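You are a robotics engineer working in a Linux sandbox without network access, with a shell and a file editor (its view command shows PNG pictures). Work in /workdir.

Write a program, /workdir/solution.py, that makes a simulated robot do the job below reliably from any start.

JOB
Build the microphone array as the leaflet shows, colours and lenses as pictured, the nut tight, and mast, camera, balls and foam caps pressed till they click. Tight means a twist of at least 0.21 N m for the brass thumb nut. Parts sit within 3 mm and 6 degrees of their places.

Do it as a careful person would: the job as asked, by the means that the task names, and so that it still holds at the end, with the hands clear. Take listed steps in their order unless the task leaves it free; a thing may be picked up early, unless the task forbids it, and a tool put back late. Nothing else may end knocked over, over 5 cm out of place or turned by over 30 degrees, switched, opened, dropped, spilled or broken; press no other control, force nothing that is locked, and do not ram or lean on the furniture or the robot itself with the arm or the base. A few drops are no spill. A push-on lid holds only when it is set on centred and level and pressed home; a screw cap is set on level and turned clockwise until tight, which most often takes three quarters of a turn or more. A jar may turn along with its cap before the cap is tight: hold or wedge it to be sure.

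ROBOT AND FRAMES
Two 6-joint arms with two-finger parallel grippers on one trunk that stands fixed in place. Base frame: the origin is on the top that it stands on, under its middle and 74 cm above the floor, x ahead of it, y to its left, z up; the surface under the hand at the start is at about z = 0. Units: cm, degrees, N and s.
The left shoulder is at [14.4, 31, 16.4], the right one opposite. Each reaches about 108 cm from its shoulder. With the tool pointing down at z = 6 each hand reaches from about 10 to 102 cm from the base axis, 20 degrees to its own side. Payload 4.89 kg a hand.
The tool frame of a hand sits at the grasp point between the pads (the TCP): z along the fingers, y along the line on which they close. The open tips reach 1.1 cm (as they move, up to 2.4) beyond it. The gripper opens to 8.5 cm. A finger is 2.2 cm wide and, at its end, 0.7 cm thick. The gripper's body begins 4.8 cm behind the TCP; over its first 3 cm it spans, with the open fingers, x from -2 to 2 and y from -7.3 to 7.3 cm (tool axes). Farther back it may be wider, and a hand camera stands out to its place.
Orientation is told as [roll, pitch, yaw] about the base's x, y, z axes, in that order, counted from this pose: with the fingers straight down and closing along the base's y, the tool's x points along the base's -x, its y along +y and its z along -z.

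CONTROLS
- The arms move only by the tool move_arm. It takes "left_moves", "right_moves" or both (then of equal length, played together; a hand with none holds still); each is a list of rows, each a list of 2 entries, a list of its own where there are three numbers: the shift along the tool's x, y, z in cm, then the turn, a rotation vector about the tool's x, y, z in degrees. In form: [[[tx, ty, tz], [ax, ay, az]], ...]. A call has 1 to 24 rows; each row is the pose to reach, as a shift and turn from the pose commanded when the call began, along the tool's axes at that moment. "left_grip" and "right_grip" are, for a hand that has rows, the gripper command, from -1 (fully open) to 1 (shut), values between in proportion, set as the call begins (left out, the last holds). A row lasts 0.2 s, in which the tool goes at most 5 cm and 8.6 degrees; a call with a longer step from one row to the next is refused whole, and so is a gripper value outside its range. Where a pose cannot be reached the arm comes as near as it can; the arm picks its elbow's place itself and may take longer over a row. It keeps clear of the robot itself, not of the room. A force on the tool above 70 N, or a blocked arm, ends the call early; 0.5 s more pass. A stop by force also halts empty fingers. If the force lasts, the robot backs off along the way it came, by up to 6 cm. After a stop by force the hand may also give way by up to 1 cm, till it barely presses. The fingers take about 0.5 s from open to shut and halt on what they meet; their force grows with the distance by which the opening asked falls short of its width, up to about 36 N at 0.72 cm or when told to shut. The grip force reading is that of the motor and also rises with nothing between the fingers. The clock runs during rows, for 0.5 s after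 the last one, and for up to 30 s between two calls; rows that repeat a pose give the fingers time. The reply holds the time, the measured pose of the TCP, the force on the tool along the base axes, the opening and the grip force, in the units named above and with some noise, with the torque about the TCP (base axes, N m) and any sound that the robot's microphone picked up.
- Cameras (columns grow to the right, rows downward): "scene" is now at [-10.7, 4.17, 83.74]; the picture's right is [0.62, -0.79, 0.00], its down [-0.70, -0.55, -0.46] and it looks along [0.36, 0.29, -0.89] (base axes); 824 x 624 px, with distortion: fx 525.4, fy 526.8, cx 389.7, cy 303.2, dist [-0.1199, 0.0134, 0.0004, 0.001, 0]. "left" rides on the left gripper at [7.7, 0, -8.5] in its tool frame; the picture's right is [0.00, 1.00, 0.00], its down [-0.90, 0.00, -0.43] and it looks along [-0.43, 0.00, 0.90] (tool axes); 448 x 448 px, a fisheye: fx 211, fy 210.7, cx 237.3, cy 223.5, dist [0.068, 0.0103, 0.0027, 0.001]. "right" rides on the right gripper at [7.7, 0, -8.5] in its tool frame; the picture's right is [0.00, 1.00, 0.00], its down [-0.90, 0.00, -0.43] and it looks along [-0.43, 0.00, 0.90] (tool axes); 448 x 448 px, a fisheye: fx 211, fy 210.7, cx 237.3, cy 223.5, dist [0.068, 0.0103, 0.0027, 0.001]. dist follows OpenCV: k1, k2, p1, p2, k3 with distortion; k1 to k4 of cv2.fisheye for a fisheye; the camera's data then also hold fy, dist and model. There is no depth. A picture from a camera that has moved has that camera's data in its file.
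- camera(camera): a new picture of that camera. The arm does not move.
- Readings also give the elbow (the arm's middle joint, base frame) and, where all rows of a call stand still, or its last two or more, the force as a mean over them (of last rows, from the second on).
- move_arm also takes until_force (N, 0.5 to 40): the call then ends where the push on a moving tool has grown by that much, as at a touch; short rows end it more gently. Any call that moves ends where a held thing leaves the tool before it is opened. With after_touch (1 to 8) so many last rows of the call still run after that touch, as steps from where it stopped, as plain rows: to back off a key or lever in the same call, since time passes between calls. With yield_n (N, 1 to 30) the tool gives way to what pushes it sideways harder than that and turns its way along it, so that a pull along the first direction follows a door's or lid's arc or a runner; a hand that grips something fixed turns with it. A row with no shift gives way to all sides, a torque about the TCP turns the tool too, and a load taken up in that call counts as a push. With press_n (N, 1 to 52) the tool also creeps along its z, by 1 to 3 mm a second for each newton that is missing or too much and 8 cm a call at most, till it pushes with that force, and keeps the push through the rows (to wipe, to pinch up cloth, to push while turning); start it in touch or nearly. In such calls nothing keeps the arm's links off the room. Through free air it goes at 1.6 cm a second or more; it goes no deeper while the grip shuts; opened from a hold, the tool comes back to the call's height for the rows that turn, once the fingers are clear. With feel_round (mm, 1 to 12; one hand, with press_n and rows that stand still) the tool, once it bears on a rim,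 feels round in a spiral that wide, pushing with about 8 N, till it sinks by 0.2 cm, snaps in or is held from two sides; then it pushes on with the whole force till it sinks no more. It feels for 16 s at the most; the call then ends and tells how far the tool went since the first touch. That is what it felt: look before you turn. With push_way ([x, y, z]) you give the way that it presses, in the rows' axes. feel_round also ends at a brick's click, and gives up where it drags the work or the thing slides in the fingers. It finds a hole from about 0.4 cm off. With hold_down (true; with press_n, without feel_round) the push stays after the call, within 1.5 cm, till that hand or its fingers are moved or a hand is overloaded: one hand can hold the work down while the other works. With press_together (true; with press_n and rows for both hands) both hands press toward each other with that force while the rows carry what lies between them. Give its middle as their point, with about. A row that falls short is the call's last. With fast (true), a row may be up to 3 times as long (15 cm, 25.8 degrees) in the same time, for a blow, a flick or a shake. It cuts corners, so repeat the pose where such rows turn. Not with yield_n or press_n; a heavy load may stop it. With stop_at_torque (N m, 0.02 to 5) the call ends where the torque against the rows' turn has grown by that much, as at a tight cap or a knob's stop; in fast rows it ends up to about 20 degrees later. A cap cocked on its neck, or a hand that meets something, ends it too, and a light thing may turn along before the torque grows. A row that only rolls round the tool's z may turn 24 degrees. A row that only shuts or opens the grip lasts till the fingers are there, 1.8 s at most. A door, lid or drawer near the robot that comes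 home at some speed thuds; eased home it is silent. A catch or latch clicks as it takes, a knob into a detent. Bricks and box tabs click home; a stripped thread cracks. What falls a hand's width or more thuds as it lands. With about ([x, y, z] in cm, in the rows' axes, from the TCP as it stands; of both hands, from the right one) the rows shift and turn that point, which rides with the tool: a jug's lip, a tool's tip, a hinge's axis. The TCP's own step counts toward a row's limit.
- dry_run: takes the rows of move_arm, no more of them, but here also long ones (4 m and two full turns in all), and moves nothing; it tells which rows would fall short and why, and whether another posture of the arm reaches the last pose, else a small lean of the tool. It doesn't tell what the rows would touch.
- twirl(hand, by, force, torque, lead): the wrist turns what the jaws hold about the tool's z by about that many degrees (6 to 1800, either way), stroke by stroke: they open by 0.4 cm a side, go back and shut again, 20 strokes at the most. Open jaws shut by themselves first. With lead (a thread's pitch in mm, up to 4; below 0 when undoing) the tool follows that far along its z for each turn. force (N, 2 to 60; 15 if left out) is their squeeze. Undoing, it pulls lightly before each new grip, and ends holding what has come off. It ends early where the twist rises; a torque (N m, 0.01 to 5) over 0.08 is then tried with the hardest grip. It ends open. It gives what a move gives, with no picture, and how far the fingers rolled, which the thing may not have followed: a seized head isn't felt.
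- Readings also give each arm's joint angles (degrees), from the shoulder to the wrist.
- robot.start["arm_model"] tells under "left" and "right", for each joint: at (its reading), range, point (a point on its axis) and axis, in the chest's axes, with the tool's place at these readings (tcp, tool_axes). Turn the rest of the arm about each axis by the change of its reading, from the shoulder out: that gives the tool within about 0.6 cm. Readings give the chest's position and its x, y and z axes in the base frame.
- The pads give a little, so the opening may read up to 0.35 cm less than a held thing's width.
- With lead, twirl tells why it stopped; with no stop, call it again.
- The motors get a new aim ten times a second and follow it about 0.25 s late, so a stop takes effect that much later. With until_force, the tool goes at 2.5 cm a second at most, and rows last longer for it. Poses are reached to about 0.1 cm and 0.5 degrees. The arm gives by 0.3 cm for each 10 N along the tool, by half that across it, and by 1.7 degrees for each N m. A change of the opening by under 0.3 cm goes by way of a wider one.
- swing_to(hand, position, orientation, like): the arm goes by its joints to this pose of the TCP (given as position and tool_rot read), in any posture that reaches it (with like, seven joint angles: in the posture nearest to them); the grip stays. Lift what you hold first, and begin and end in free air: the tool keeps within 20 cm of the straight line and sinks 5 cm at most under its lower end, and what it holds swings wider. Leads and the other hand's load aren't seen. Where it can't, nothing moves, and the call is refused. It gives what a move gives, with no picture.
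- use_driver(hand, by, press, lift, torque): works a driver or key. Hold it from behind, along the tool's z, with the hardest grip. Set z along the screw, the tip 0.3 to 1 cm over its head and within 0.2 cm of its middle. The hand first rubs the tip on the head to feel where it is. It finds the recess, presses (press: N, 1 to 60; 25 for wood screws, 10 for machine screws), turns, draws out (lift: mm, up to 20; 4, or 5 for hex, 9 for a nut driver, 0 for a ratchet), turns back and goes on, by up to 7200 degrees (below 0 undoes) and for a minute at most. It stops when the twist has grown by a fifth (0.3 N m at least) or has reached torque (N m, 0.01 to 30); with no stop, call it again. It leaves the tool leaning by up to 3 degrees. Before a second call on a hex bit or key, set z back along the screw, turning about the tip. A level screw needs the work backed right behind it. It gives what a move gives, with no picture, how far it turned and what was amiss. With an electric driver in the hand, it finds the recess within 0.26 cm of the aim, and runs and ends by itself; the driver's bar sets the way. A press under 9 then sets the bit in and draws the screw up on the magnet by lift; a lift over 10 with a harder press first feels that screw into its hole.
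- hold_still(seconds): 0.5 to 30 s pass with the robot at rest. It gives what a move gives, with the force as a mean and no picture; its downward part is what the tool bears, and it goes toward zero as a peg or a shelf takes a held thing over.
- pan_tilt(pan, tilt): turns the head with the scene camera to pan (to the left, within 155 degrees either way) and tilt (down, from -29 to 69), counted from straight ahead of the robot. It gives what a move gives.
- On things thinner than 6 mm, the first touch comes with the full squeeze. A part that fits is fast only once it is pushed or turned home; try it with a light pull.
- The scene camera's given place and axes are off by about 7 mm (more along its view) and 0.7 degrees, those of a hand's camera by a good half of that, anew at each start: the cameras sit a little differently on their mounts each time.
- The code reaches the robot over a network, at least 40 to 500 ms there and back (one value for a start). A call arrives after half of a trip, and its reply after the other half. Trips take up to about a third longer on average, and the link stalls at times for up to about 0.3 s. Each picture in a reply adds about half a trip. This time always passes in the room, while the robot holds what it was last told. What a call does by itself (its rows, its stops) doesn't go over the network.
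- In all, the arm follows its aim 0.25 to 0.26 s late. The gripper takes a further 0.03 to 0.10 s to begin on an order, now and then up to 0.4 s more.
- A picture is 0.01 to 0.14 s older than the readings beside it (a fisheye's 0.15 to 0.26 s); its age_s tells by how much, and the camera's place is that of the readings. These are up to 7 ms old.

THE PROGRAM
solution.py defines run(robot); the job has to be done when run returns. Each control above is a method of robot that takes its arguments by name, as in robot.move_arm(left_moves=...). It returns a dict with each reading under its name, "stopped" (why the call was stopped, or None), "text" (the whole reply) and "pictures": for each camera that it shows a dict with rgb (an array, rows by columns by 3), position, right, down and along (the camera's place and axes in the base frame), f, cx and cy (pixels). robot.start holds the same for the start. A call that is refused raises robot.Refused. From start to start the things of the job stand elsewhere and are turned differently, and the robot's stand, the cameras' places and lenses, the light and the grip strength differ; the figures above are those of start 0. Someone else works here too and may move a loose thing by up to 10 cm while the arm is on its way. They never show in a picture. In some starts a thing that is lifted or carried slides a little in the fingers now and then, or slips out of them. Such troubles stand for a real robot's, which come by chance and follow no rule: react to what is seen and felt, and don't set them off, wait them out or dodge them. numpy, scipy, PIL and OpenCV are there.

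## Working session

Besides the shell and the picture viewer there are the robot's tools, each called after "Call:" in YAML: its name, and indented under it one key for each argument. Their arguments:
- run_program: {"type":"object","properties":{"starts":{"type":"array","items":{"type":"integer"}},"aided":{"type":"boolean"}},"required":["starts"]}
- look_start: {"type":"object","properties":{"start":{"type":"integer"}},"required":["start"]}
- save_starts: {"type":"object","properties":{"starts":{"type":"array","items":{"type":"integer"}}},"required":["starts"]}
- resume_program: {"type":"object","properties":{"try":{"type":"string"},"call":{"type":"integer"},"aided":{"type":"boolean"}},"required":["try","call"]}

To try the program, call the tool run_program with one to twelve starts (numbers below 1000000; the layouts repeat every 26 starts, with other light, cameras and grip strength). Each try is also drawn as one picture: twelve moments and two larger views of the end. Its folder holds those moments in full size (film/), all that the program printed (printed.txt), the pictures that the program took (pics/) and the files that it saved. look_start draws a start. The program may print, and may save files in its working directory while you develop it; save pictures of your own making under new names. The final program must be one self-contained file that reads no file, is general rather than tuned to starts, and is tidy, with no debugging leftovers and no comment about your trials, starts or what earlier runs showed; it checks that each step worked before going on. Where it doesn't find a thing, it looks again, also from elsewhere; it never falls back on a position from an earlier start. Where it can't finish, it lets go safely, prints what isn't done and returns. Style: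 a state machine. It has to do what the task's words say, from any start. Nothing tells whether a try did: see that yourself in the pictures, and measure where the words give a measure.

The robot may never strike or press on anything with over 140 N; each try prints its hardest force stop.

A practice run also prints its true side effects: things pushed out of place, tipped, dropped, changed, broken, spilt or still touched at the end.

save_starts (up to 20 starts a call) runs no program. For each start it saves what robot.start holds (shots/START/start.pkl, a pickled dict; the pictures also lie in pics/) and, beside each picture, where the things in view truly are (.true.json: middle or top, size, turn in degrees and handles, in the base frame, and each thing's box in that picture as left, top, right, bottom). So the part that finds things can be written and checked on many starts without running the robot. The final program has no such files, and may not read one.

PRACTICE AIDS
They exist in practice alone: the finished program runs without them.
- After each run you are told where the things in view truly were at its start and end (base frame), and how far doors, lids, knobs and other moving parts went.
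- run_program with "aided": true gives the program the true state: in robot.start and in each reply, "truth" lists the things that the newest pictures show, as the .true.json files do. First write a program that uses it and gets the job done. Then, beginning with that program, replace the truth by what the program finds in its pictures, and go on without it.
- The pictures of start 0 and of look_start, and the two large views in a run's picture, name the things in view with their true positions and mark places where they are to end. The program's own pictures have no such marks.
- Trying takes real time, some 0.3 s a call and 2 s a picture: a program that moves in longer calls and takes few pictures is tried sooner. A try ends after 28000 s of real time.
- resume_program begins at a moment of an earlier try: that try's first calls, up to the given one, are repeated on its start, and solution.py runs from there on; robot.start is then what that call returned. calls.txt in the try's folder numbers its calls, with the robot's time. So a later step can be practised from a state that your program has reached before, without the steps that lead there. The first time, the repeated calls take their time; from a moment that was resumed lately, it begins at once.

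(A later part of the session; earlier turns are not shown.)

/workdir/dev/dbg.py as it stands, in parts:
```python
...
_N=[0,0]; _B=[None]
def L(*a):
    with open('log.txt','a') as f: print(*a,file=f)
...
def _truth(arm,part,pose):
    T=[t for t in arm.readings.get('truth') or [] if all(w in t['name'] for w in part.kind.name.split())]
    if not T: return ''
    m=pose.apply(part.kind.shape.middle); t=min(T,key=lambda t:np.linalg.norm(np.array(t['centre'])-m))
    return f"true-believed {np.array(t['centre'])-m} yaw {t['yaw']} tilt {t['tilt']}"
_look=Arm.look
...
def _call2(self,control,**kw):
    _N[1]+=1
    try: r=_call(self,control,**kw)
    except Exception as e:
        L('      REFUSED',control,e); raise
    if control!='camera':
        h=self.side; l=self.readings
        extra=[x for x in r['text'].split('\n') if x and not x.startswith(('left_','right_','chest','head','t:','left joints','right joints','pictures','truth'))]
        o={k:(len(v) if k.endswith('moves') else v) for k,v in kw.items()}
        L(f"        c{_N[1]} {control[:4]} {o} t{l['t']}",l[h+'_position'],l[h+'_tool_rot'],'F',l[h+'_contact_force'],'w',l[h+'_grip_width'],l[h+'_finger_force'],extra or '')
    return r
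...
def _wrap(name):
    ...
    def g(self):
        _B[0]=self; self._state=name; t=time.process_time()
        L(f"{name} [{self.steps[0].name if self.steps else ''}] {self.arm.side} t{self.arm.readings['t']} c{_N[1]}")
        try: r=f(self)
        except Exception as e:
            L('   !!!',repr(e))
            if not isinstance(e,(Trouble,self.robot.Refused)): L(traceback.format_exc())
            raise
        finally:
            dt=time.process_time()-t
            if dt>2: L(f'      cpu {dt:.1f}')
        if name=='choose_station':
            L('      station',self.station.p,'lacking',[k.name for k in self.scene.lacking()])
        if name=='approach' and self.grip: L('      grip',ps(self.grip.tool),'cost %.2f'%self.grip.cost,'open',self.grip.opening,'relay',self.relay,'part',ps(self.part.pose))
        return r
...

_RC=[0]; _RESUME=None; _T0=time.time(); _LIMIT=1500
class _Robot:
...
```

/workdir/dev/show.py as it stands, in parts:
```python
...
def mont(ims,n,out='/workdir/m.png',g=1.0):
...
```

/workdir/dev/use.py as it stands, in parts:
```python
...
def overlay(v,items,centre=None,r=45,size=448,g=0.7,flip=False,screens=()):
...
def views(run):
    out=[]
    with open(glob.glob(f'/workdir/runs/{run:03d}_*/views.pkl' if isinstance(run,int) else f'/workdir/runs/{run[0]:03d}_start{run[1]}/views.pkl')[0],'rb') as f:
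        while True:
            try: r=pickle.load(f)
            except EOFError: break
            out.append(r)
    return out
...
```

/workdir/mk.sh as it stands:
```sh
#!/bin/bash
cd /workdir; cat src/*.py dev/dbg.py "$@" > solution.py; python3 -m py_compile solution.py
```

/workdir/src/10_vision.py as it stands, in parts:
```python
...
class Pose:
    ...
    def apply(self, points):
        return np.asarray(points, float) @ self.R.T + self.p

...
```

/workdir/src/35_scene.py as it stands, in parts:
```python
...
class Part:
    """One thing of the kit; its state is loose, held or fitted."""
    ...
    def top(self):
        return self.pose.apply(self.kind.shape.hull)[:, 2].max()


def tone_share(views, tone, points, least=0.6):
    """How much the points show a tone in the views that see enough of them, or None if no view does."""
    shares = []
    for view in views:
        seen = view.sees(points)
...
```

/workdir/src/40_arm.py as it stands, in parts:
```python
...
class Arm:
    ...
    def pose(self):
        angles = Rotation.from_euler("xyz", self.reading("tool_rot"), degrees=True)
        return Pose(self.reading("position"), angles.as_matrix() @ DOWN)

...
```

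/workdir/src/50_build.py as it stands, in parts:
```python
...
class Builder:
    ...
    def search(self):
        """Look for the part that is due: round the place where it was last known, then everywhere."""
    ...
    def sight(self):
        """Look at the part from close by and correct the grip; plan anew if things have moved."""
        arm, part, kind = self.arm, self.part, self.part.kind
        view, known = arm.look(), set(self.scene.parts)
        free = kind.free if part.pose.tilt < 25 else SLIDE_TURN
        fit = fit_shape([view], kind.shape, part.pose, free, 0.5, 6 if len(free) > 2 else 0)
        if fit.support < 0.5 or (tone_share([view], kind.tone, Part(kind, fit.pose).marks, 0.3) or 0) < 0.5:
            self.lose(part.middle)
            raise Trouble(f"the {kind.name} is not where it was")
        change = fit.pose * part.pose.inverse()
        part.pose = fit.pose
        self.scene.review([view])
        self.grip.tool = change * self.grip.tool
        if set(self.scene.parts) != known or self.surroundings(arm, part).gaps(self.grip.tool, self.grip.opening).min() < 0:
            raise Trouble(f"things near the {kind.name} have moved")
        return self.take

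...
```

```bash
cd /workdir && awk '/^insert \[nut\]/,/^next_step/' runs/030_start0/log.txt | cut -c1-420; awk '/^insert \[(mount|ball)\]/,/^release/' runs/030_start0/log.txt | cut -c1-260 | sed 's/right_//g'
```

```text
insert [nut] left t503.0 c292
        c293 move {'until_force': 4, 'left_moves': 4} t504.6 [47.6, -4.38, 15.14] [-0.1, 0.5, -0.8] F [-0.4, 0.6, -0.1] w 3.0 35.8 
        c294 move {'left_moves': 1} t505.4 [47.54, -4.26, 15.14] [-0.5, 0.2, -0.3] F [0.7, 0.1, -0.3] w 3.0 35.5 
        c295 move {'left_moves': 1} t506.1 [47.52, -4.43, 15.08] [-0.1, 0.5, -0.3] F [0.3, 0.5, -0.3] w 3.0 35.4 
        c296 move {'left_moves': 1} t506.9 [47.59, -4.37, 15.2] [-0.1, 0.5, -0.8] F [0.5, 0.3, -0.3] w 3.0 35.8 
        c297 move {'until_force': 4, 'left_moves': 12} t509.0 [47.51, -4.34, 14.52] [-0.1, 0.5, -0.8] F [-0.5, 1.3, -0.6] w 3.0 36.6 ["stopped in row 8 (left hand): the force on the tool changed by as much as was asked; the commanded pose now lies on the row's line, as far along as the tool got"]
        c298 move {'press_n': 9, 'push_way': [-0.008726535498373935, 0.0017452619091421204, 0.9999604000354533], 'feel_round': 4, 'left_moves': 6} t514.2 [47.42, -4.36, 14.14] [-0.2, -0.4, -0.7] F [0.5, -0.5, -0.1] w 3.0 35.6 ['the left tool went since the first touch: [-0.06, 0.01, -0.01]', 'stopped in row 6 (left hand): it sank and bears again, or is held from two sides; the commanded pose is now the measured one']
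tighten [nut] left t514.2 c298
        c299 twir {'hand': 'left', 'by': 720, 'force': 15, 'lead': 1.25, 'torque': 0.3} t554.6 [47.57, -4.36, 13.89] [0.2, -0.4, 179.0] F [-0.8, 0.2, 0.3] w 4.48 0.1 ['fingers rolled: 720.0', 'strokes: 5']
        c300 move {'left_moves': 1} t555.3 [47.4, -4.35, 13.9] [-0.1, 0.0, 179.0] F [0.3, -0.1, -0.6] w 4.48 0.1 
        c301 twir {'hand': 'left', 'by': 720, 'force': 15, 'lead': 1.25, 'torque': 0.3} t604.4 [47.45, -4.37, 13.62] [0.1, -0.4, 178.9] F [-0.5, 0.2, -0.2] w 4.48 0.1 ['fingers rolled: 720.0', 'strokes: 5']
        c302 twir {'hand': 'left', 'by': 720, 'force': 15, 'lead': 1.25, 'torque': 0.3} t653.2 [47.61, -4.36, 13.4] [-0.8, -0.4, 178.7] F [0.3, 0.3, -0.1] w 4.48 0.1 ['fingers rolled: 720.0', 'strokes: 5']
        c303 move {'left_moves': 1} t654.0 [47.48, -4.36, 13.39] [0.3, -0.1, 178.7] F [0.3, 0.0, -0.8] w 4.48 0.0 
        c304 twir {'hand': 'left', 'by': 720, 'force': 15, 'lead': 1.25, 'torque': 0.3} t676.3 [47.5, -4.38, 13.41] [-0.1, 0.2, 24.0] F [-0.3, -0.1, -0.2] w 4.51 0.0 ['fingers rolled: 31.0', 'strokes: 2', 'stopped: the twist at the wrist rose to the torque asked for']
release [nut] left t676.3 c304
        c305 move {'left_moves': 1, 'left_grip': 0.0776470588235294} t677.3 [47.5, -4.38, 13.41] [-0.1, 0.2, 24.0] F [-0.2, -1.0, -0.6] w 3.94 0.1 
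        c306 move {'left_moves': 5} t678.8 [47.48, -4.35, 16.42] [-0.1, 0.2, 24.0] F [0.5, 1.1, 1.3] w 3.94 0.0 
        c307 hold {'seconds': 0.6} t680.0 [47.49, -4.36, 16.41] [-0.1, 0.2, 24.0] F [-0.5, 0.3, -0.7] w 3.94 0.1 
      view 65 true-believed [-0.05 -0.04  0.05] yaw 98.0 tilt 0
      fit NUT (0, 1) sup 0.80 n127 change [-0.06 -0.05  0.    0.    0.    0.  ]
next_step [nut] left t680.0 c308
insert [ball] right t262.9 c153
        c154 move {'until_force': 4, 'moves': 8} t265.2 [47.55, 1.8, 7.9] [-0.2, 0.1, 88.9] F [-0.7, -0.3, -0.3] w 1.8 35.7 
        c155 move {'moves': 1} t266.0 [47.49, 1.7, 7.92] [0.2, 0.4, 89.0] F [-0.5, -0.2, 0.3] w 1.8 35.4 
        c156 move {'until_force': 7, 'moves': 13} t268.7 [47.59, 1.69, 6.79] [0.0, -0.1, 89.4] F [-0.1, 1.0, 0.4] w 1.8 36.0 ['heard: snap', "stopped in row 11 (right hand): the force on the tool changed by as much as was asked; the commanded pose now li
release [ball] right t268.7 c156
insert [ball] right t294.0 c173
        c174 move {'until_force': 4, 'moves': 5} t295.8 [47.38, -10.36, 9.23] [0.0, 0.2, -46.1] F [0.0, -0.1, -0.2] w 1.81 36.0 
        c175 move {'moves': 1} t296.5 [47.43, -10.46, 9.23] [0.1, 0.7, -45.6] F [-0.9, -0.2, -0.5] w 1.81 35.9 
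        c176 move {'moves': 1} t297.3 [47.42, -10.31, 9.24] [-0.5, 0.3, -46.1] F [0.2, 0.1, -0.3] w 1.81 35.6 
        c177 move {'moves': 1} t298.0 [47.5, -10.42, 9.23] [0.0, 0.2, -46.1] F [0.1, 0.0, 0.4] w 1.81 36.1 
        c178 move {'until_force': 7, 'moves': 12} t300.6 [47.5, -10.4, 8.1] [0.2, 0.2, -46.1] F [1.1, 2.2, -1.7] w 1.81 36.2 ['heard: snap', "stopped in row 10 (right hand): the force on the tool changed by as much as was asked; the commanded pose now li
release [ball] right t300.6 c178
insert [ball] right t396.7 c228
        c229 move {'until_force': 4, 'moves': 5} t398.4 [53.31, -4.47, 10.59] [0.3, 0.1, 14.1] F [-0.3, 0.0, 0.1] w 1.85 35.3 
        c230 move {'until_force': 7, 'moves': 13} t401.1 [53.37, -4.46, 9.45] [0.3, 0.0, 14.1] F [2.8, 0.0, -1.9] w 1.85 35.5 ['heard: snap', "stopped in row 10 (right hand): the force on the tool changed by as much as was asked; the commanded pose now l
release [ball] right t401.1 c230
insert [mount] right t708.4 c324
        c325 move {'until_force': 4, 'moves': 5} t710.2 [40.91, 2.37, 14.46] [0.1, -0.1, 134.4] F [0.2, -0.4, -0.2] w 3.01 35.5 
        c326 move {'moves': 1} t711.0 [40.81, 2.3, 14.34] [0.2, 0.0, 134.4] F [0.5, -0.3, -0.6] w 3.01 35.4 
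        c327 move {'until_force': 7, 'moves': 13} t713.2 [40.91, 2.33, 13.75] [0.1, 0.0, 134.4] F [1.6, 1.0, 1.0] w 3.01 36.1 ["stopped in row 8 (right hand): the force on the tool changed by as much as was asked; the commanded pose now lies on the row's
        c328 move {'press_n': 9, 'push_way': [-0.0, -0.0017453283658983088, 0.9999984769132876], 'feel_round': 4, 'moves': 6} t715.9 [40.96, 2.34, 13.02] [0.7, -0.1, 134.5] F [0.2, 0.3, 0.4] w 2.96 35.7 ['the right tool went since the first touch: [0.07,
release [mount] right t715.9 c328
insert [mount] right t737.1 c345
        c346 move {'until_force': 4, 'moves': 5} t738.9 [40.77, -10.95, 14.53] [-0.1, -0.1, 164.3] F [-0.9, 0.0, -0.1] w 3.0 35.8 
        c347 move {'moves': 1} t739.7 [40.76, -10.95, 14.45] [0.3, -0.4, 164.4] F [0.8, 0.0, -0.4] w 3.0 35.7 
        c348 move {'until_force': 7, 'moves': 14} t742.8 [40.81, -10.91, 13.04] [0.4, 0.0, 164.4] F [-0.6, 0.1, -0.2] w 2.96 36.0 ["stopped in row 13 (right hand): the force on the tool changed by as much as was asked; the commanded pose now lies on the 
release [mount] right t742.8 c348
insert [mount] right t767.8 c365
        c366 move {'until_force': 4, 'moves': 5} t769.6 [54.01, -11.22, 14.37] [0.0, -0.1, -45.9] F [1.0, 0.5, 0.4] w 3.0 35.8 
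        c367 move {'moves': 1} t770.4 [54.05, -11.06, 14.51] [0.0, -0.1, -45.3] F [0.4, -0.5, -0.7] w 3.0 35.8 
        c368 move {'moves': 1} t771.1 [54.12, -11.16, 14.39] [0.0, 0.0, -45.9] F [0.3, 0.3, 0.0] w 3.0 35.8 
        c369 move {'moves': 1} t771.9 [54.06, -11.07, 14.4] [-0.4, 0.0, -45.3] F [-0.5, 0.1, -0.7] w 3.0 35.9 
        c370 move {'until_force': 7, 'moves': 14} t774.0 [54.01, -11.11, 13.82] [-0.3, -0.1, -45.7] F [-0.6, -0.5, 1.5] w 3.0 35.7 ["stopped in row 8 (right hand): the force on the tool changed by as much as was asked; the commanded pose now lies on the 
        c371 move {'press_n': 9, 'push_way': [0.0017453283658983092, 0.005235955856592641, 0.9999847691815924], 'feel_round': 4, 'moves': 6} t778.3 [54.06, -10.99, 12.98] [0.1, 0.7, -45.7] F [0.6, 0.4, 1.7] w 3.0 35.6 ['the right tool went since the firs
release [mount] right t778.3 c371
insert [mount] right t800.6 c388
        c389 move {'until_force': 4, 'moves': 5} t802.4 [54.14, 2.05, 14.47] [0.0, -0.2, 44.2] F [0.1, -0.6, 0.2] w 2.93 36.5 
        c390 move {'moves': 1} t803.1 [54.15, 2.21, 14.48] [0.0, 0.1, 44.5] F [-0.2, 0.7, -1.3] w 2.93 35.7 
        c391 move {'moves': 1} t803.9 [54.17, 2.06, 14.41] [0.0, 0.1, 44.5] F [0.2, -0.3, -0.2] w 2.93 36.2 
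        c392 move {'moves': 1} t804.6 [54.15, 2.08, 14.47] [0.0, 0.1, 44.0] F [0.4, 0.3, -0.3] w 2.93 35.4 
        c393 move {'until_force': 7, 'moves': 14} t806.9 [54.16, 2.16, 13.84] [0.0, -0.4, 44.0] F [-0.2, 0.1, 0.1] w 2.93 35.6 ["stopped in row 8 (right hand): the force on the tool changed by as much as was asked; the commanded pose now lies on the row'
        c394 move {'press_n': 9, 'push_way': [0.0069812602979615525, -0.0, 0.9999756307053949], 'feel_round': 4, 'moves': 6} t810.3 [54.05, 2.08, 13.01] [0.0, -0.3, 44.4] F [0.0, -0.5, 1.1] w 2.92 35.5 ['the right tool went since the first touch: [-0.07,
release [mount] right t810.3 c394
```

```bash
cd /workdir && export OMP_NUM_THREADS=1 && python3 - <<'E'
from dev.ed import sub
sub('50_build.py','''        if fit.support < 0.5 or (tone_share([view], kind.tone, Part(kind, fit.pose).marks, 0.3) or 0) < 0.5:
''','''        if fit.support < 0.5 or not Part(kind, fit.pose).shows_in(view):
''')
sub('35_scene.py','''        return self.pose.apply(self.kind.shape.hull)[:, 2].max()
''','''        return self.pose.apply(self.kind.shape.hull)[:, 2].max()

    def shows_in(self, view):
        """Whether a view shows the part's tone, or at least not the table's, where the part should be."""
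        own, wood = (tone_share([view], tone, self.marks, 0.3) for tone in (self.kind.tone, "wood"))
        return own is not None and (own > 0.5 or wood < 0.3)
''')
sub('/workdir/dev/dbg.py',"""t{self.arm.readings['t']} c{_N[1]}")""","""t{self.arm.readings['t']} c{_RC[0]} w{time.time()-_T0:.0f} p{time.process_time():.0f}")""")
sub('/workdir/dev/dbg.py',"_LIMIT=1500","_LIMIT=2100")
sub('/workdir/dev/dbg.py',"""        L(f"        c{_N[1]} {control""","""        L(f"        c{_RC[0]} {control""")
sub('/workdir/dev/dbg.py',"""l[h+'_finger_force'],extra or '')""","""l[h+'_finger_force'],'M',l[h+'_moment'],[e[:110] for e in extra] or '')""")
sub('/workdir/dev/dbg.py',"""    return f"true-believed""","""    if np.linalg.norm(np.array(t['centre'])-m)>5: return ''
    return f"tb""")
E
cat > lg.sh <<'E'
#!/bin/bash
# compact per-step log
python3 - "$@" <<'P'
import sys,glob,re
f=glob.glob(f'/workdir/runs/{sys.argv[1]}*/log.txt')[0]; out=[]; cur=''
for l in open(f):
    l=l.rstrip(); s=l.strip()
    if l.startswith('        c'):
        for k in ('left the tool','thud','feel_round','crack','overload','blocked'):
            if k in l: cur+=' <'+k+'>'
        if 'twir' in l: cur+=' tw'+(re.search(r'rolled: ([-\d]+)',l) or [0,'?'])[1]+(re.search(r"stopped: ([^']*)",l) or [0,''])[1][:60]
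        continue
    if s.startswith('SNAP'): out.append(cur); cur='#'+s[5:]; continue
    if not l.startswith(' '):
        w=s.split()[0]
        if w=='approach': cur+=' '+re.sub(r' c\d+','',s[9:])
        elif w in('search','recover','set_down','finish','inspect','get_bearings','take_stock','put_back') : cur+=' '+w.upper()+(' '+s.split(']')[1] if w=='finish' else '')
        elif w in('sight','take','aim','release'): cur+=' |'+w[0]
    elif s.startswith('fit'):
        m=re.search(r'sup (\S+) n\d+ change \[(.*)\]',s); c=[float(x) for x in m[2].split()]
        d=(c[0]**2+c[1]**2+c[2]**2)**.5; r=(c[3]**2+c[4]**2+c[5]**2)**.5
        cur+=' '+m[1][1:]+(f'(d{d:.2f} r{r:.1f})' if d>0.25 or r>2.5 else '')
    elif s.startswith('view'):
        m=re.search(r'view (\d+) tb \[(.*)\] yaw (\S+) tilt (\S+)',s)
        if m:
            c=[float(x) for x in m[2].split()]
            if max(map(abs,c))>0.2 or float(m[4])>2: cur+=f' v{m[1]}TB{c}t{m[4]}'
    elif s.startswith('grip'):
        m=re.search(r't(\d+)\.\d cost (\S+) open \S+ relay (\w+)',s); cur+=(f' lean{180-int(m[1])}' if m[1]!='180' else '')+(' RELAY' if m[3]=='True' else '')
    elif s.startswith(('!!!','station','Trace','File','REFUSED')) or 'Error' in s: cur+=' '+s[:110]
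    elif s.startswith('calib'): cur+=' cal '+s[-22:-15]
out.append(cur); print('\n'.join(o[:int(sys.argv[2]) if len(sys.argv)>2 else 420] for o in out[:int(sys.argv[3]) if len(sys.argv)>3 else 60]))
P
E
./lg.sh 030 200 8; ./mk.sh
```

```text
 GET_BEARINGS TAKE_STOCK cal  0.0083 cal  0.0106 station [47.63 -4.4   0.  ] lacking []
#120 [base] right t143.3 |s .72 |t .59 SET_DOWN .70
#147 [camera] left t200.4 |s .71 |t .85 |a .56 <feel_round> |r .84
#175 [ball] right t245.4 |s .97 |t .48 |a .64 |r .94
#199 [ball] right t272.4 |s .97 |t .46 |a .65 |r .74
#224 [ball] right t304.3 |s .92 !!! Trouble('the ball is not where it was') RECOVER SEARCH SEARCH
#241 [ball] right t332.4 |s .78 !!! Trouble('the ball is not where it was') RECOVER SEARCH SEARCH
#256 [ball] right t355.0 |s .81 !!! Trouble('the ball is not where it was') RECOVER SEARCH SEARCH
```

Call:
run_program:
  starts: [11,1]
  aided: true

```text
start 11: the program ran to its end; ended at 1497 s after 785 calls; force stops 0; side effects: none; picture: runs/031_start11/film.png
truly, at the start (base frame, cm): array base middle [22.5, 37.8, 3.4], turned -90.0 degrees; white cross middle [13.5, 58.2, 0.4], turned 7.0 degrees; rubber mount middle [33.7, 34.5, 0.9], turned -73.0 degrees; red pencil microphone middle [33.1, 16.2, 3.7], turned -89.0 degrees; rubber mount middle [23.8, 20.5, 0.9], turned -82.0 degrees; yellow pencil microphone middle [32.9, 26.6, 3.7], turned -89.0 degrees; rubber mount middle [12.7, 12.6, 0.9], turned -89.0 degrees; green pencil microphone middle [33.1, 11.0, 3.7], turned -89.0 degrees; rubber mount middle [26.9, 7.0, 0.9], turned -117.0 degrees; blue pencil microphone middle [33.0, 21.4, 3.7], turned -89.0 degrees; square mast middle [18.4, 74.8, 5.3], turned -98.0 degrees; brass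 thumb nut middle [35.4, 66.2, 0.8], turned -107.0 degrees; stereo camera middle [26.8, 70.3, 1.7], turned -62.0 degrees; round foam cap middle [23.4, 26.2, 1.9], turned -59.0 degrees; round foam cap middle [17.5, 24.4, 1.9], turned -82.0 degrees; round foam cap middle [13.9, 18.1, 1.9], turned -61.0 degrees
truly, at the end (base frame, cm): array base middle [47.1, -5.3, 3.4], turned -90.0 degrees; white cross middle [47.1, -5.3, 10.1], turned -90.0 degrees; rubber mount middle [40.4, 1.2, 10.6], turned -60.0 degrees; red pencil microphone middle [40.4, 1.2, 11.8], turned -89.0 degrees; rubber mount middle [53.7, -11.9, 10.6], turned -64.0 degrees; yellow pencil microphone middle [40.5, -12.0, 11.8], turned 102.0 degrees; rubber mount middle [53.7, 1.3, 10.6], turned -92.0 degrees; green pencil microphone middle [53.7, -11.9, 11.8], turned -90.0 degrees; rubber mount middle [40.5, -12.0, 10.6], turned -38.0 degrees; blue pencil microphone middle [53.7, 1.3, 11.8], turned -118.0 degrees; square mast middle [47.1, -5.3, 6.5], turned 90.0 degrees; brass thumb nut middle [47.1, -5.3, 11.3], turned 145.0 degrees; stereo camera middle [41.6, -5.3, 3.4], turned -90.0 degrees; round foam cap middle [53.7, 1.3, 14.8], turned -43.0 degrees; round foam cap middle [53.7, -11.9, 14.8], turned -130.0 degrees; round foam cap middle [40.5, -12.0, 14.8], turned 104.0 degrees
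insert: the cross stopped 3.19 cm over its seat
carry: the left arm stopped short: stopped in row 6 (left hand): the held thing left the tool; the commanded pose is now the measured one
insert: the mount stopped -0.26 cm over its seat
insert: the mount stopped -0.27 cm over its seat
insert: the mount stopped 0.47 cm over its seat
insert: the yellow microphone stopped 2.25 cm over its seat

start 1: the program ran to its end; ended at 1175 s after 700 calls; force stops 0; side effects: none; picture: runs/031_start1/film.png
truly, at the start (base frame, cm): array base middle [22.7, 42.1, 3.4], turned -92.0 degrees; white cross middle [28.6, 59.8, 0.4], turned 0.0 degrees; rubber mount middle [26.4, 25.1, 0.9], turned -91.0 degrees; red pencil microphone middle [35.2, 20.9, 3.7], turned -91.0 degrees; rubber mount middle [25.0, 30.3, 0.9], turned -102.0 degrees; yellow pencil microphone middle [35.5, 31.3, 3.7], turned -91.0 degrees; rubber mount middle [28.9, 19.8, 0.9], turned -61.0 degrees; green pencil microphone middle [35.1, 15.7, 3.7], turned -91.0 degrees; rubber mount middle [25.2, 8.0, 0.9], turned -64.0 degrees; blue pencil microphone middle [35.3, 26.1, 3.7], turned -91.0 degrees; square mast middle [21.7, 76.0, 5.3], turned -70.0 degrees; brass thumb nut middle [28.2, 72.4, 0.8], turned -93.0 degrees; stereo camera middle [42.0, 64.7, 1.7], turned -121.0 degrees; round foam cap middle [14.5, 26.4, 1.9], turned -77.0 degrees; round foam cap middle [20.9, 24.0, 1.9], turned -78.0 degrees; round foam cap middle [26.6, 14.1, 1.9], turned -63.0 degrees
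truly, at the end (base frame, cm): array base middle [48.8, -3.0, 3.4], turned -90.0 degrees; white cross middle [48.8, -3.0, 10.1], turned -90.0 degrees; rubber mount middle [55.4, -9.7, 10.6], turned -105.0 degrees; red pencil microphone middle [42.2, 3.6, 11.8], turned -92.0 degrees; rubber mount middle [42.2, -9.6, 10.6], turned 16.0 degrees; yellow pencil microphone middle [42.2, -9.6, 11.8], turned 87.0 degrees; rubber mount middle [55.5, 3.6, 10.6], turned -30.0 degrees; green pencil microphone middle [55.4, -9.7, 11.8], turned -93.0 degrees; rubber mount middle [42.2, 3.6, 10.6], turned -30.0 degrees; blue pencil microphone middle [55.5, 3.7, 11.8], turned -135.0 degrees; square mast middle [48.8, -3.0, 6.5], turned 180.0 degrees; brass thumb nut middle [48.8, -3.0, 11.3], turned 144.0 degrees; stereo camera middle [43.3, -3.0, 3.4], turned -90.0 degrees; round foam cap middle [55.4, -9.7, 14.8], turned 73.0 degrees; round foam cap middle [42.2, -9.6, 14.8], turned -35.0 degrees; round foam cap middle [55.5, 3.7, 14.8], turned -94.0 degrees
sight: the camera is not where it was
insert: the mount stopped 0.70 cm over its seat
```

```bash
cd /workdir; ls runs | tail -2; ./lg.sh 031_start11; echo; ./lg.sh 031_start1/../031_start1 2>/dev/null || ./lg.sh 032
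```

```text
031_start1
031_start11
 GET_BEARINGS TAKE_STOCK cal  0.0091 cal  0.0090 station [47.31 -5.41  0.  ] lacking []
#120 [base] right t171.3 w188 p14 |s .74 |t .61 SET_DOWN .76
#144 [camera] left t235.9 w254 p15 |s .58(d0.13 r3.7) |t .89 |a .55 <feel_round> |r .84
#173 [ball] right t287.2 w309 p17 |s .96 |t .72 |a .70 |r .89
#199 [ball] right t319.0 w346 p18 |s .97 |t .67 |a .71 <feel_round> |r .79
#224 [ball] right t355.7 w392 p20 |s .58 |t .58 |a .81 <feel_round> |r .89
#247 [mast] left t392.3 w434 p21 |s .75(d0.02 r3.3) |t .72 |a .69 |r .94
#274 [cross] left t434.4 w490 p21 lean30 |s .92 |t .75 |a v51TB[0.74, -0.0, -0.43]t48 .65 !!! Trouble('the cross stopped 3.19 cm over its seat') RECOVER <left the tool> <thud> !!! Trouble('the left arm stopped short: stopped in row 6 (left hand): the held thing left the tool; the comma RECOVER SEARCH
#315 [cross] left t508.6 w582 p23 |s .75 |t .59 |a .82 |r .76
#339 [nut] left t547.5 w632 p25 |s .95 |t .83 |a .80 <feel_round> tw720 tw720 tw720 tw176the twist at the wrist rose to the torque asked for |r .83
#371 [mount] right t801.9 w991 p27 |s v63TB[-0.02, 0.22, -0.0]t0 .97 |t .72 |a v65TB[-0.14, 0.14, 0.3]t0 .91 !!! Trouble('the mount stopped -0.26 cm over its seat') RECOVER SET_DOWN .97
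#403 [mount] right t848.1 w1055 p30 |s .97 |t .54 |a .91 |r .96
#427 [mount] right t880.5 w1103 p34 |s .94 |t .41 |a .89 <feel_round> !!! Trouble('the mount stopped -0.27 cm over its seat') RECOVER SET_DOWN .96
#454 [mount] right t929.9 w1180 p36 |s .94 |t .47 |a .85 <feel_round> !!! Trouble('the mount stopped 0.47 cm over its seat') RECOVER SET_DOWN v78TB[0.03, -0.43, -0.0]t0 .97(d0.50 r0.0)
#484 [mount] right t986.4 w1271 p41 |s .97 |t .90 |a .85 <feel_round> |r .89
#507 [mount] right t1020.0 w1323 p45 |s .96 |t .85 |a .88 |r .96
#529 [mount] right t1053.8 w1370 p46 |s .98 |t .78 |a .85 <feel_round> |r .88
#555 [red microphone] right t1093.0 w1431 p50 |s .75 |t .60 |a .67 |r .82
#581 [yellow microphone] right t1134.1 w1494 p55 |s v95TB[0.03, 0.24, -0.0]t0 .75 |t v96TB[-0.08, 0.21, -0.0]t0 .48 |a .65 <feel_round> !!! Trouble('the yellow microphone stopped 2.25 cm over its seat') RECOVER SET_DOWN .80
#613 [yellow microphone] right t1204.1 w1624 p58 |s .80 |t .73 |a .64 |r .80
#635 [green microphone] right t1239.0 w1685 p65 |s .78 |t .62 |a .69 |r .83
#659 [blue microphone] right t1283.4 w1747 p72 |s v107TB[0.04, 0.23, -0.0]t0 .70 |t v108TB[-0.07, 0.21, -0.0]t0 .58 |a .81 <feel_round> |r .86
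#684 [cap] right t1329.9 w1811 p77 |s .84 |t .53 |a .64 |r .78
#707 [cap] right t1367.1 w1866 p79 |s .82 |t .64 |a .66 <feel_round> |r .80
#732 [cap] right t1410.1 w1946 p81 |s .90 |t .59 |a .81 |r .85
#758 [cap] right t1451.7 w2018 p84 |s .95 |t .43 |a .71 <feel_round> |r .88
#783 FINISH  right t1492.0 c783 w2090 p85

 GET_BEARINGS TAKE_STOCK cal  0.0091 cal  0.0090 station [47.31 -5.41  0.  ] lacking []
#120 [base] right t171.3 w188 p14 |s .74 |t .61 SET_DOWN .76
#144 [camera] left t235.9 w254 p15 |s .58(d0.13 r3.7) |t .89 |a .55 <feel_round> |r .84
#173 [ball] right t287.2 w309 p17 |s .96 |t .72 |a .70 |r .89
#199 [ball] right t319.0 w346 p18 |s .97 |t .67 |a .71 <feel_round> |r .79
#224 [ball] right t355.7 w392 p20 |s .58 |t .58 |a .81 <feel_round> |r .89
#247 [mast] left t392.3 w434 p21 |s .75(d0.02 r3.3) |t .72 |a .69 |r .94
#274 [cross] left t434.4 w490 p21 lean30 |s .92 |t .75 |a v51TB[0.74, -0.0, -0.43]t48 .65 !!! Trouble('the cross stopped 3.19 cm over its seat') RECOVER <left the tool> <thud> !!! Trouble('the left arm stopped short: stopped in row 6 (left hand): the held thing left the tool; the comma RECOVER SEARCH
#315 [cross] left t508.6 w582 p23 |s .75 |t .59 |a .82 |r .76
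#339 [nut] left t547.5 w632 p25 |s .95 |t .83 |a .80 <feel_round> tw720 tw720 tw720 tw176the twist at the wrist rose to the torque asked for |r .83
#371 [mount] right t801.9 w991 p27 |s v63TB[-0.02, 0.22, -0.0]t0 .97 |t .72 |a v65TB[-0.14, 0.14, 0.3]t0 .91 !!! Trouble('the mount stopped -0.26 cm over its seat') RECOVER SET_DOWN .97
#403 [mount] right t848.1 w1055 p30 |s .97 |t .54 |a .91 |r .96
#427 [mount] right t880.5 w1103 p34 |s .94 |t .41 |a .89 <feel_round> !!! Trouble('the mount stopped -0.27 cm over its seat') RECOVER SET_DOWN .96
#454 [mount] right t929.9 w1180 p36 |s .94 |t .47 |a .85 <feel_round> !!! Trouble('the mount stopped 0.47 cm over its seat') RECOVER SET_DOWN v78TB[0.03, -0.43, -0.0]t0 .97(d0.50 r0.0)
#484 [mount] right t986.4 w1271 p41 |s .97 |t .90 |a .85 <feel_round> |r .89
#507 [mount] right t1020.0 w1323 p45 |s .96 |t .85 |a .88 |r .96
#529 [mount] right t1053.8 w1370 p46 |s .98 |t .78 |a .85 <feel_round> |r .88
#555 [red microphone] right t1093.0 w1431 p50 |s .75 |t .60 |a .67 |r .82
#581 [yellow microphone] right t1134.1 w1494 p55 |s v95TB[0.03, 0.24, -0.0]t0 .75 |t v96TB[-0.08, 0.21, -0.0]t0 .48 |a .65 <feel_round> !!! Trouble('the yellow microphone stopped 2.25 cm over its seat') RECOVER SET_DOWN .80
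#613 [yellow microphone] right t1204.1 w1624 p58 |s .80 |t .73 |a .64 |r .80
#635 [green microphone] right t1239.0 w1685 p65 |s .78 |t .62 |a .69 |r .83
#659 [blue microphone] right t1283.4 w1747 p72 |s v107TB[0.04, 0.23, -0.0]t0 .70 |t v108TB[-0.07, 0.21, -0.0]t0 .58 |a .81 <feel_round> |r .86
#684 [cap] right t1329.9 w1811 p77 |s .84 |t .53 |a .64 |r .78
#707 [cap] right t1367.1 w1866 p79 |s .82 |t .64 |a .66 <feel_round> |r .80
#732 [cap] right t1410.1 w1946 p81 |s .90 |t .59 |a .81 |r .85
#758 [cap] right t1451.7 w2018 p84 |s .95 |t .43 |a .71 <feel_round> |r .88
#783 FINISH  right t1492.0 c783 w2090 p85
```

```bash
cd /workdir && sed -i "s#runs/{sys.argv\[1\]}\*/log.txt#runs/{sys.argv[1]}/log.txt#" lg.sh && ./lg.sh 031_start1 250; grep twir runs/031_start1*/log.txt | cut -c24-330
```

```text
 GET_BEARINGS TAKE_STOCK cal  0.0087 cal , 0.009 station [48.91 -3.2   0.  ] lacking []
#120 [base] right t156.3 w173 p13 |s .79 |t .60 SET_DOWN .72
#147 [camera] left t219.7 w240 p14 |s .28(d0.35 r2.8) !!! Trouble('the camera is not where it was') RECOVER SEARCH
#170 [camera] left t250.8 w273 p14 |s .68 |t .87 |a .65 |r .87
#196 [ball] right t293.1 w324 p16 |s .92 |t .83 |a .68 <feel_round> |r .92
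#226 [ball] right t327.9 w369 p18 |s .97 |t .84 |a .70 <feel_round> |r .76
#251 [ball] right t361.7 w409 p19 |s .93 |t .92 |a .68 <feel_round> |r .85
#275 [mast] left t396.8 w454 p20 |s .91 |t .78 |a .87 |r .88
#301 [cross] left t433.3 w502 p21 lean10 |s .83 |t .81 |a .95 |r .77
#328 [nut] left t471.8 w554 p22 |s .92 |t .98 |a .81 <feel_round> tw720 tw720 tw720 tw11the twist at the wrist rose to the torque asked for |r .81
#359 [mount] right t676.0 w864 p24 |s .90 |t .76 |a .89 <feel_round> |r .98
#388 [mount] right t709.7 w915 p26 |s .97 |t .74 |a .74 <feel_round> !!! Trouble('the mount stopped 0.70 cm over its seat') RECOVER SET_DOWN v68TB[0.02, -0.21, -0.0]t0 .93(d0.32 r0.0)
#418 [mount] right t760.8 w998 p28 |s .98 |t .90 |a .85 |r .76
#441 [mount] right t789.5 w1039 p32 |s .90 |t .52 |a .86 |r .96
#467 [mount] right t825.1 w1089 p33 |s .89 |t .75 |a .77 |r .89
#492 [red microphone] right t856.8 w1134 p37 |s .72 |t .56 |a .62 |r .71
#517 [yellow microphone] right t893.1 w1193 p40 |s v85TB[0.04, 0.24, -0.0]t0 .68 |t v86TB[0.06, 0.22, -0.0]t0 .60 |a .65 <feel_round> |r .80
#545 [green microphone] right t940.0 w1274 p45 |s .72 |t .56 |a .69 <feel_round> |r .78
#570 [blue microphone] right t981.3 w1344 p49 |s .66 |t .56 |a .78 |r .78
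#596 [cap] right t1022.3 w1409 p52 |s .81 |t .68 |a .62 <feel_round> |r .77
#623 [cap] right t1058.5 w1473 p54 |s .82 |t .55 |a .61 <feel_round> |r .79
#646 [cap] right t1092.7 w1536 p55 |s .82 |t .34 |a v107TB[-0.05, 0.04, 0.24]t1 .67 |r .76
#673 [cap] right t1135.2 w1607 p57 |s .85 |t .37 |a .66 |r v112TB[0.08, 0.21, 0.03]t0 .77
#698 FINISH  right t1169.6 c698 w1662 p58
:        c351 twir {'hand': 'left', 'by': 720, 'force': 15, 'lead': 1.25, 'torque': 0.3} t546.4 [48.86, -3.04, 13.83] [-0.6, 0.0, -179.9] F [1.1, 0.8, -0.3] w 4.44 0.0 M [0.03, -0.01, 0.01] ['fingers rolled: 720.0', 'strokes: 5']
:        c352 twir {'hand': 'left', 'by': 720, 'force': 15, 'lead': 1.25, 'torque': 0.3} t594.0 [48.78, -3.02, 13.7] [0.1, 0.1, 179.9] F [0.3, 1.0, -0.2] w 4.44 0.1 M [-0.01, 0.01, 0.02] ['fingers rolled: 720.0', 'strokes: 5']
:        c353 twir {'hand': 'left', 'by': 720, 'force': 15, 'lead': 1.25, 'torque': 0.3} t642.0 [48.82, -3.02, 13.45] [0.3, -0.8, -179.8] F [-0.7, 1.0, -0.1] w 4.44 0.0 M [0.01, 0.02, 0.02] ['fingers rolled: 720.0', 'strokes: 5']
:        c355 twir {'hand': 'left', 'by': 720, 'force': 15, 'lead': 1.25, 'torque': 0.3} t662.7 [48.81, -3.02, 13.43] [0.0, -0.2, -20.8] F [1.0, 0.7, 0.6] w 4.44 0.1 M [-0.02, 0.03, 0.01] ['fingers rolled: 11.0', 'strokes: 2', 'stopped: the twist at the wrist rose to the torque asked for']
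t:        c361 twir {'hand': 'left', 'by': 720, 'force': 15, 'lead': 1.25, 'torque': 0.3} t631.6 [47.13, -5.3, 13.9] [-0.1, 0.6, -164.8] F [0.8, -0.1, -0.8] w 4.53 0.1 M [-0.01, 0.02, -0.01] ['fingers rolled: 720.0', 'strokes: 5']
t:        c363 twir {'hand': 'left', 'by': 720, 'force': 15, 'lead': 1.25, 'torque': 0.3} t682.4 [47.09, -5.3, 13.79] [0.3, 0.4, -165.3] F [-0.3, 0.0, -0.3] w 4.53 0.0 M [0.0, 0.03, 0.0] ['fingers rolled: 720.0', 'strokes: 5']
t:        c365 twir {'hand': 'left', 'by': 720, 'force': 15, 'lead': 1.25, 'torque': 0.3} t733.2 [47.16, -5.33, 13.57] [-0.8, 0.2, -165.4] F [0.1, -1.3, 0.3] w 4.53 0.0 M [-0.01, -0.01, -0.02] ['fingers rolled: 720.0', 'strokes: 5']
t:        c367 twir {'hand': 'left', 'by': 720, 'force': 15, 'lead': 1.25, 'torque': 0.3} t787.9 [47.11, -5.29, 13.48] [-0.2, 0.1, -22.8] F [-0.7, -0.2, -0.4] w 4.56 0.0 M [-0.02, 0.0, 0.0] ['fingers rolled: 176.0', 'strokes: 6', 'stopped: the twist at the wrist rose to the torque asked for']
```

```bash
cd /workdir && cat > raw.sh <<'E'
#!/bin/bash
# raw.sh run from to
awk -v a=$2 -v b=$3 '/^        c[0-9]/{n=substr($1,2)+0} n>=a&&n<=b' /workdir/runs/$1/log.txt | grep -v " hold " | sed "s/right_//g; s/left_//g; s/'//g; s/push_way: \[[^]]*\], //; s/^ *//; s/the force on the tool changed.*/touch/; s/; the commanded.*//; s/(\(left\|right\) hand)//" | cut -c1-${4:-210}
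E
chmod +x raw.sh; ./raw.sh 031_start11 274 314; echo ....; ./raw.sh 031_start11 380 398
```

```text
c277 move {moves: 17, grip: -0.4494117647058824} t439.7 [39.95, 45.01, 13.0] [-0.4, 13.8, -2.7] F [-0.5, 0.3, 0.2] w 6.12 0.1 M [0.01, -0.02, 0.0] 
c278 move {moves: 16, grip: -0.4494117647058824} t443.7 [13.62, 59.09, 9.26] [0.2, 29.8, 96.8] F [-0.9, -0.3, -0.1] w 6.12 0.0 M [-0.03, -0.01, 0.0] 
grip [13.5  59.04  2.58] y96.5 t150.0 cost 3.60 open 6.16 relay False part [13.59 58.24  0.  ] y6.5 t0.0
sight [cross] left t443.7 c278 w498 p21
view 49 tb [-0.09 -0.04 -0.  ] yaw 7.0 tilt 0
fit CROSS (0, 1, 5) sup 0.92 n469 change [-0.06 -0.11  0.    0.    0.   -0.03]
take [cross] left t445.0 c280 w501 p21
c281 move {moves: 1} t446.5 [13.35, 58.95, 9.04] [-0.2, 29.7, 96.3] F [0.2, -0.5, -1.3] w 6.12 0.2 M [0.01, 0.02, -0.04] 
c282 move {until_force: 6, moves: 14} t450.1 [13.34, 58.87, 2.33] [-0.2, 30.4, 96.8] F [0.0, 0.1, 0.1] w 6.12 0.0 M [0.02, -0.03, -0.01] 
c283 move {moves: 1} t451.1 [13.43, 58.89, 2.62] [0.4, 29.9, 96.6] F [0.7, -0.3, -0.2] w 6.12 0.1 M [0.02, -0.03, 0.01] 
c284 move {moves: 1, grip: 1.0} t452.8 [13.43, 58.89, 2.62] [0.4, 29.9, 96.6] F [0.8, 0.3, 0.6] w 4.39 20.3 M [0.02, -0.03, 0.01] 
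view 50 tb [-0.03  0.08 -0.  ] yaw 7.0 tilt 0
fit CROSS (0,) sup 0.75 n336 change [ 0.   -0.03  0.    0.    0.    0.  ]
lift [cross] left t454.2 c286 w513 p22
c287 move {moves: 4} t456.2 [13.53, 58.95, 4.75] [0.4, 29.9, 96.6] F [-0.4, -0.6, -0.1] w 4.39 20.6 M [-0.01, -0.02, -0.01] 
carry [cross] left t456.2 c287 w515 p22
c289 move {moves: 7} t459.2 [13.45, 58.77, 27.09] [0.4, 30.0, 96.6] F [0.0, 0.2, -1.2] w 4.39 20.8 M [-0.03, -0.05, -0.03] 
c290 move {moves: 12} t462.3 [39.98, 39.81, 27.23] [0.2, 29.6, 37.8] F [1.0, -0.7, -0.1] w 4.39 21.0 M [-0.04, -0.03, 0.02] 
c291 move {moves: 12} t465.6 [47.83, -5.33, 27.24] [0.7, 30.3, 0.7] F [-0.7, -0.5, 0.0] w 4.39 20.3 M [0.01, -0.01, 0.02] 
c292 move {moves: 4} t467.2 [48.06, -5.51, 16.38] [0.2, 29.7, 0.0] F [-0.7, -0.1, 0.1] w 4.39 20.8 M [0.01, -0.02, 0.02] 
aim [cross] left t467.2 c292 w532 p22
view 51 tb [ 0.74 -0.   -0.43] yaw -90.0 tilt 48
fit MAST (0, 1) sup 0.65 n20 change [-0.07 -0.13  0.    0.    0.    0.  ]
insert [cross] left t468.6 c294 w535 p22
c295 move {until_force: 4, moves: 4} t470.6 [47.95, -5.43, 15.51] [0.3, 30.0, 0.0] F [0.6, -0.5, -1.3] w 4.39 20.9 M [0.03, 0.02, 0.03] [stopped in row 4 : touch
!!! Trouble(the cross stopped 3.19 cm over its seat)
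recover [cross] left t470.6 c295 w537 p22
c296 move {moves: 4} t472.1 [47.87, -5.47, 16.32] [0.3, 30.0, 0.5] F [-0.4, -0.4, -0.4] w 4.39 20.9 M [0.01, -0.02, 0.01] 
carry [cross] left t472.1 c296 w539 p22
c298 move {moves: 4} t474.5 [47.82, -5.53, 24.87] [0.3, 30.1, 0.5] F [1.2, 0.7, -2.0] w 4.39 20.1 M [0.0, 0.02, 0.02] 
c299 move {moves: 14} t478.1 [35.14, 42.36, 24.93] [0.3, 29.8, 56.0] F [0.1, -0.3, -1.1] w 4.39 20.8 M [-0.01, 0.02, -0.01] 
c300 move {moves: 14} t482.4 [10.67, 80.31, 24.59] [0.7, 30.1, 150.0] F [-0.9, -0.2, -0.9] w 4.39 20.9 M [0.02, 0.0, 0.03] 
c301 move {moves: 6} t484.4 [10.68, 80.61, 7.81] [0.4, 30.3, 150.1] F [0.5, 0.0, -0.1] w 0.0 16.0 M [0.0, 0.02, -0.04] [heard: thud, stopped in row 6 : the held thing left the tool
!!! Trouble(the left arm stopped short: stopped in row 6 : the held thing left the tool
recover [cross] left t484.4 c301 w556 p23
c302 move {moves: 8} t487.6 [10.75, 80.56, 13.95] [0.4, 30.3, 150.1] F [0.1, -0.8, -0.2] w 0.0 16.2 M [-0.01, 0.0, -0.02] 
search [cross] left t487.6 c302 w559 p23
c304 move {moves: 10, grip: -1.0} t490.6 [10.06, 81.61, 19.87] [0.0, 0.0, 114.6] F [-0.8, 0.1, 0.4] w 8.5 0.0 M [-0.01, 0.0, 0.01] 
view 52 
c308 move {moves: 17, grip: -1.0} t496.8 [10.16, 79.74, 20.02] [0.0, 0.1, -125.5] F [-0.9, 0.8, 0.2] w 8.5 0.1 M [0.02, 0.0, -0.01] 
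view 53 
c312 move {moves: 17, grip: -1.0} t503.0 [10.93, 80.23, 19.99] [0.1, 0.1, 114.5] F [-0.4, -0.2, 0.0] w 8.5 0.0 M [0.0, 0.01, -0.01] 
c313 move {moves: 17, grip: -1.0} t507.2 [11.68, 80.47, 19.96] [-0.2, 0.1, -5.4] F [-0.4, -0.2, -0.8] w 8.5 0.1 M [-0.01, -0.01, -0.03] 
view 54 
SNAP 315
choose [cross] left t508.6 c315 w582 p23
approach [cross] left t508.6 c315 w582 p23
....
view 63 tb [-0.02  0.22 -0.  ] yaw -73.0 tilt 0
fit MOUNT (0, 1) sup 0.97 n147 change [0.01 0.04 0.   0.   0.   0.  ]
take [mount] right t812.8 c381 w1003 p28
c382 move {until_force: 6, moves: 8} t815.5 [33.66, 34.33, 3.41] [-0.1, 0.0, 120.0] F [0.2, 0.6, 0.7] w 4.47 0.0 M [-0.02, 0.01, 0.01] 
c383 move {moves: 1, grip: 1.0} t817.2 [33.66, 34.33, 3.38] [-0.1, 0.0, 120.0] F [0.4, -0.4, -1.2] w 2.9 20.4 M [0.01, 0.02, -0.03] 
view 64 tb [-0.13  0.08  0.1 ] yaw -74.0 tilt 0
fit MOUNT (0,) sup 0.72 n109 change [ 0.01 -0.02  0.    0.    0.    0.  ]
lift [mount] right t818.6 c385 w1010 p28
c386 move {moves: 4} t820.6 [33.63, 34.31, 5.34] [-0.1, 0.0, 120.0] F [-0.5, -0.1, 0.0] w 2.9 20.7 M [0.03, 0.02, 0.01] 
carry [mount] right t820.6 c386 w1012 p28
c388 move {moves: 3} t822.4 [33.69, 34.18, 10.43] [0.0, 0.0, 120.0] F [0.4, -0.2, 0.1] w 2.9 20.8 M [0.0, 0.02, 0.03] 
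c389 move {moves: 10} t825.2 [40.5, 1.4, 16.19] [0.1, -0.2, 135.0] F [0.2, -0.2, -0.5] w 2.9 20.7 M [0.02, 0.0, -0.02] 
aim [mount] right t825.2 c389 w1018 p28
view 65 tb [-0.14  0.14  0.3 ] yaw -59.0 tilt 0
fit CROSS (0, 1, 5) sup 0.91 n432 change [-0.18 -0.03  0.    0.    0.   -0.52]
insert [mount] right t826.6 c391 w1022 p28
c392 move {until_force: 4, moves: 5} t828.9 [40.49, 1.12, 14.35] [-0.2, 0.1, 135.0] F [-0.1, -0.2, -0.7] w 2.9 21.1 M [0.0, -0.01, -0.02] 
c393 move {moves: 1} t829.9 [40.47, 1.23, 14.36] [-0.2, 0.1, 135.0] F [0.3, -0.1, 0.1] w 2.9 21.0 M [0.02, 0.0, 0.01] 
c394 move {until_force: 7, moves: 13} t833.3 [40.48, 1.19, 12.82] [-0.5, -0.2, 134.5] F [2.0, 1.4, 5.0] w 2.9 20.9 M [0.1, -0.13, 0.04] 
!!! Trouble(the mount stopped -0.26 cm over its seat)
recover [mount] right t833.3 c394 w1033 p28
c395 move {moves: 9} t835.9 [40.5, 1.17, 15.76] [0.0, -0.1, 134.5] F [0.6, 0.2, 0.4] w 2.9 21.3 M [-0.02, -0.02, -0.01] 
carry [mount] right t835.9 c395 w1038 p28
c397 move {moves: 5} t838.5 [27.61, -3.85, 15.61] [-0.3, -0.1, 150.0] F [0.2, -1.1, 0.2] w 2.9 20.6 M [-0.01, 0.0, 0.02] 
c398 move {moves: 4} t840.1 [27.88, -4.05, 5.64] [0.1, 0.2, 150.0] F [-0.2, 0.2, -0.1] w 2.9 20.2 M [-0.02, -0.01, -0.03] 
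set_down [mount] right t840.1 c398 w1045 p29
```

```bash
cd /workdir && f(){ ./raw.sh $1 $2 $3 200 | grep "press_n\|until_force\|^view\|^fit\|!!!\|^aim" | sed 's/stopped in row//; s/the right tool went since the first touch/went/; s/ t[0-9.]* / /' ; echo; }; f 031_start11 438 449; f 031_start11 467 476; f 031_start11 593 602; f 031_start1 402 411
python3 - <<'E'
from dev.use import *
V=views((31,11)); W=views((31,1)); ims=[]
for R,i in [(V,50),(V,51),(V,64),(V,65),(V,76),(V,77),(V,96),(V,97),(W,29),(W,66),(W,67),(W,107)]:
    v=mk(R[i]); p=cur(R[i]); r=150 if p.kind.name=='cross' else 70
    ims.append(overlay(v,[(p.kind.shape,p.pose)],p.middle,r=r,size=330))
mont(ims,4)
E
```

```text
aim [mount] right c439 w1124 p34
view 73 tb [-0.   -0.04  0.09] yaw -132.0 tilt 1
fit CROSS (0, 1, 5) sup 0.89 n483 change [ 0.08 -0.04  0.    0.    0.   -0.02]
c442 move {until_force: 4, moves: 5} [40.53, -11.86, 14.43] [-0.3, -0.4, 164.9] F [-0.6, -0.4, -0.3] w 3.03 20.9 M [0.01, -0.02, 0.0] 
c445 move {until_force: 7, moves: 13} [40.63, -12.15, 13.84] [-0.3, -0.5, 164.9] F [-0.4, 0.7, 0.3] w 3.03 21.2 M [-0.02, 0.01, 0.0] [ 8 : touch
c446 move {press_n: 9, feel_round: 4, moves: 6} [40.56, -11.93, 12.86] [-0.3, -0.2, 165.0] F [-0.5, 0.4, 0.7] w 2.91 18.9 M [-0.03, -0.03, 0.01] [went: [-0.
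!!! Trouble(the mount stopped -0.27 cm over its seat)

aim [mount] right c467 w1214 p39
view 77 tb [-0.06 -0.15  0.05] yaw -46.0 tilt 1
fit CROSS (0, 1, 5) sup 0.85 n422 change [ 0.01  0.03  0.    0.    0.   -0.11]
c470 move {until_force: 4, moves: 5} [40.45, -12.03, 14.42] [0.1, 0.5, -120.3] F [-0.8, 0.1, -0.2] w 2.87 20.6 M [0.0, 0.02, -0.01] 
c474 move {until_force: 7, moves: 14} [40.45, -12.05, 13.83] [-0.3, 0.4, -120.3] F [-0.4, 0.2, 0.8] w 2.87 20.4 M [0.01, -0.01, -0.01] [ 8 : touch
c475 move {press_n: 9, feel_round: 4, moves: 6} [40.62, -11.9, 13.52] [-0.2, 1.5, -119.6] F [-0.1, 0.0, -0.4] w 2.87 20.3 M [0.02, -0.02, -0.01] [went: [0.0
!!! Trouble(the mount stopped 0.47 cm over its seat)

aim [yellow microphone] right c595 w1531 p56
view 97 tb [ 0.06 -0.12 -0.01] yaw 98.0 tilt 0
fit CROSS (0, 1, 5) sup 0.65 n360 change [ 0.11 -0.01  0.    0.    0.    0.01]
c598 move {until_force: 4, moves: 9} [40.54, -12.08, 17.6] [0.0, -0.2, -89.9] F [0.5, 0.0, -0.1] w 2.17 21.0 M [-0.04, -0.01, 0.0] 
c602 move {until_force: 7, moves: 24} [40.52, -12.18, 17.18] [-0.1, 0.3, -89.9] F [-0.2, 0.9, 1.0] w 2.17 20.6 M [0.0, 0.02, 0.01] [ 8 : touch

aim [mount] right c403 w950 p26
view 67 tb [-0.04 -0.18  0.05] yaw 31.0 tilt 1
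fit CROSS (0, 1, 5) sup 0.74 n445 change [ 0.09 -0.    0.    0.    0.   -0.06]
c406 move {until_force: 4, moves: 5} [42.07, -9.83, 14.57] [0.1, 0.0, -105.7] F [0.0, 0.2, -0.2] w 2.92 36.3 M [0.0, -0.05, 0.01] 
c408 move {until_force: 7, moves: 13} [42.11, -9.89, 13.93] [0.7, 0.4, -105.7] F [0.1, -0.1, 0.5] w 2.92 36.4 M [0.01, 0.0, -0.02] [ 8 : touch
c409 move {press_n: 9, feel_round: 4, moves: 6} [41.92, -9.7, 13.88] [1.1, 0.1, -105.0] F [1.1, 0.2, 1.3] w 2.92 36.2 M [-0.01, 0.0, 0.0] [went: [-0.19, 0.1
!!! Trouble(the mount stopped 0.70 cm over its seat)
```

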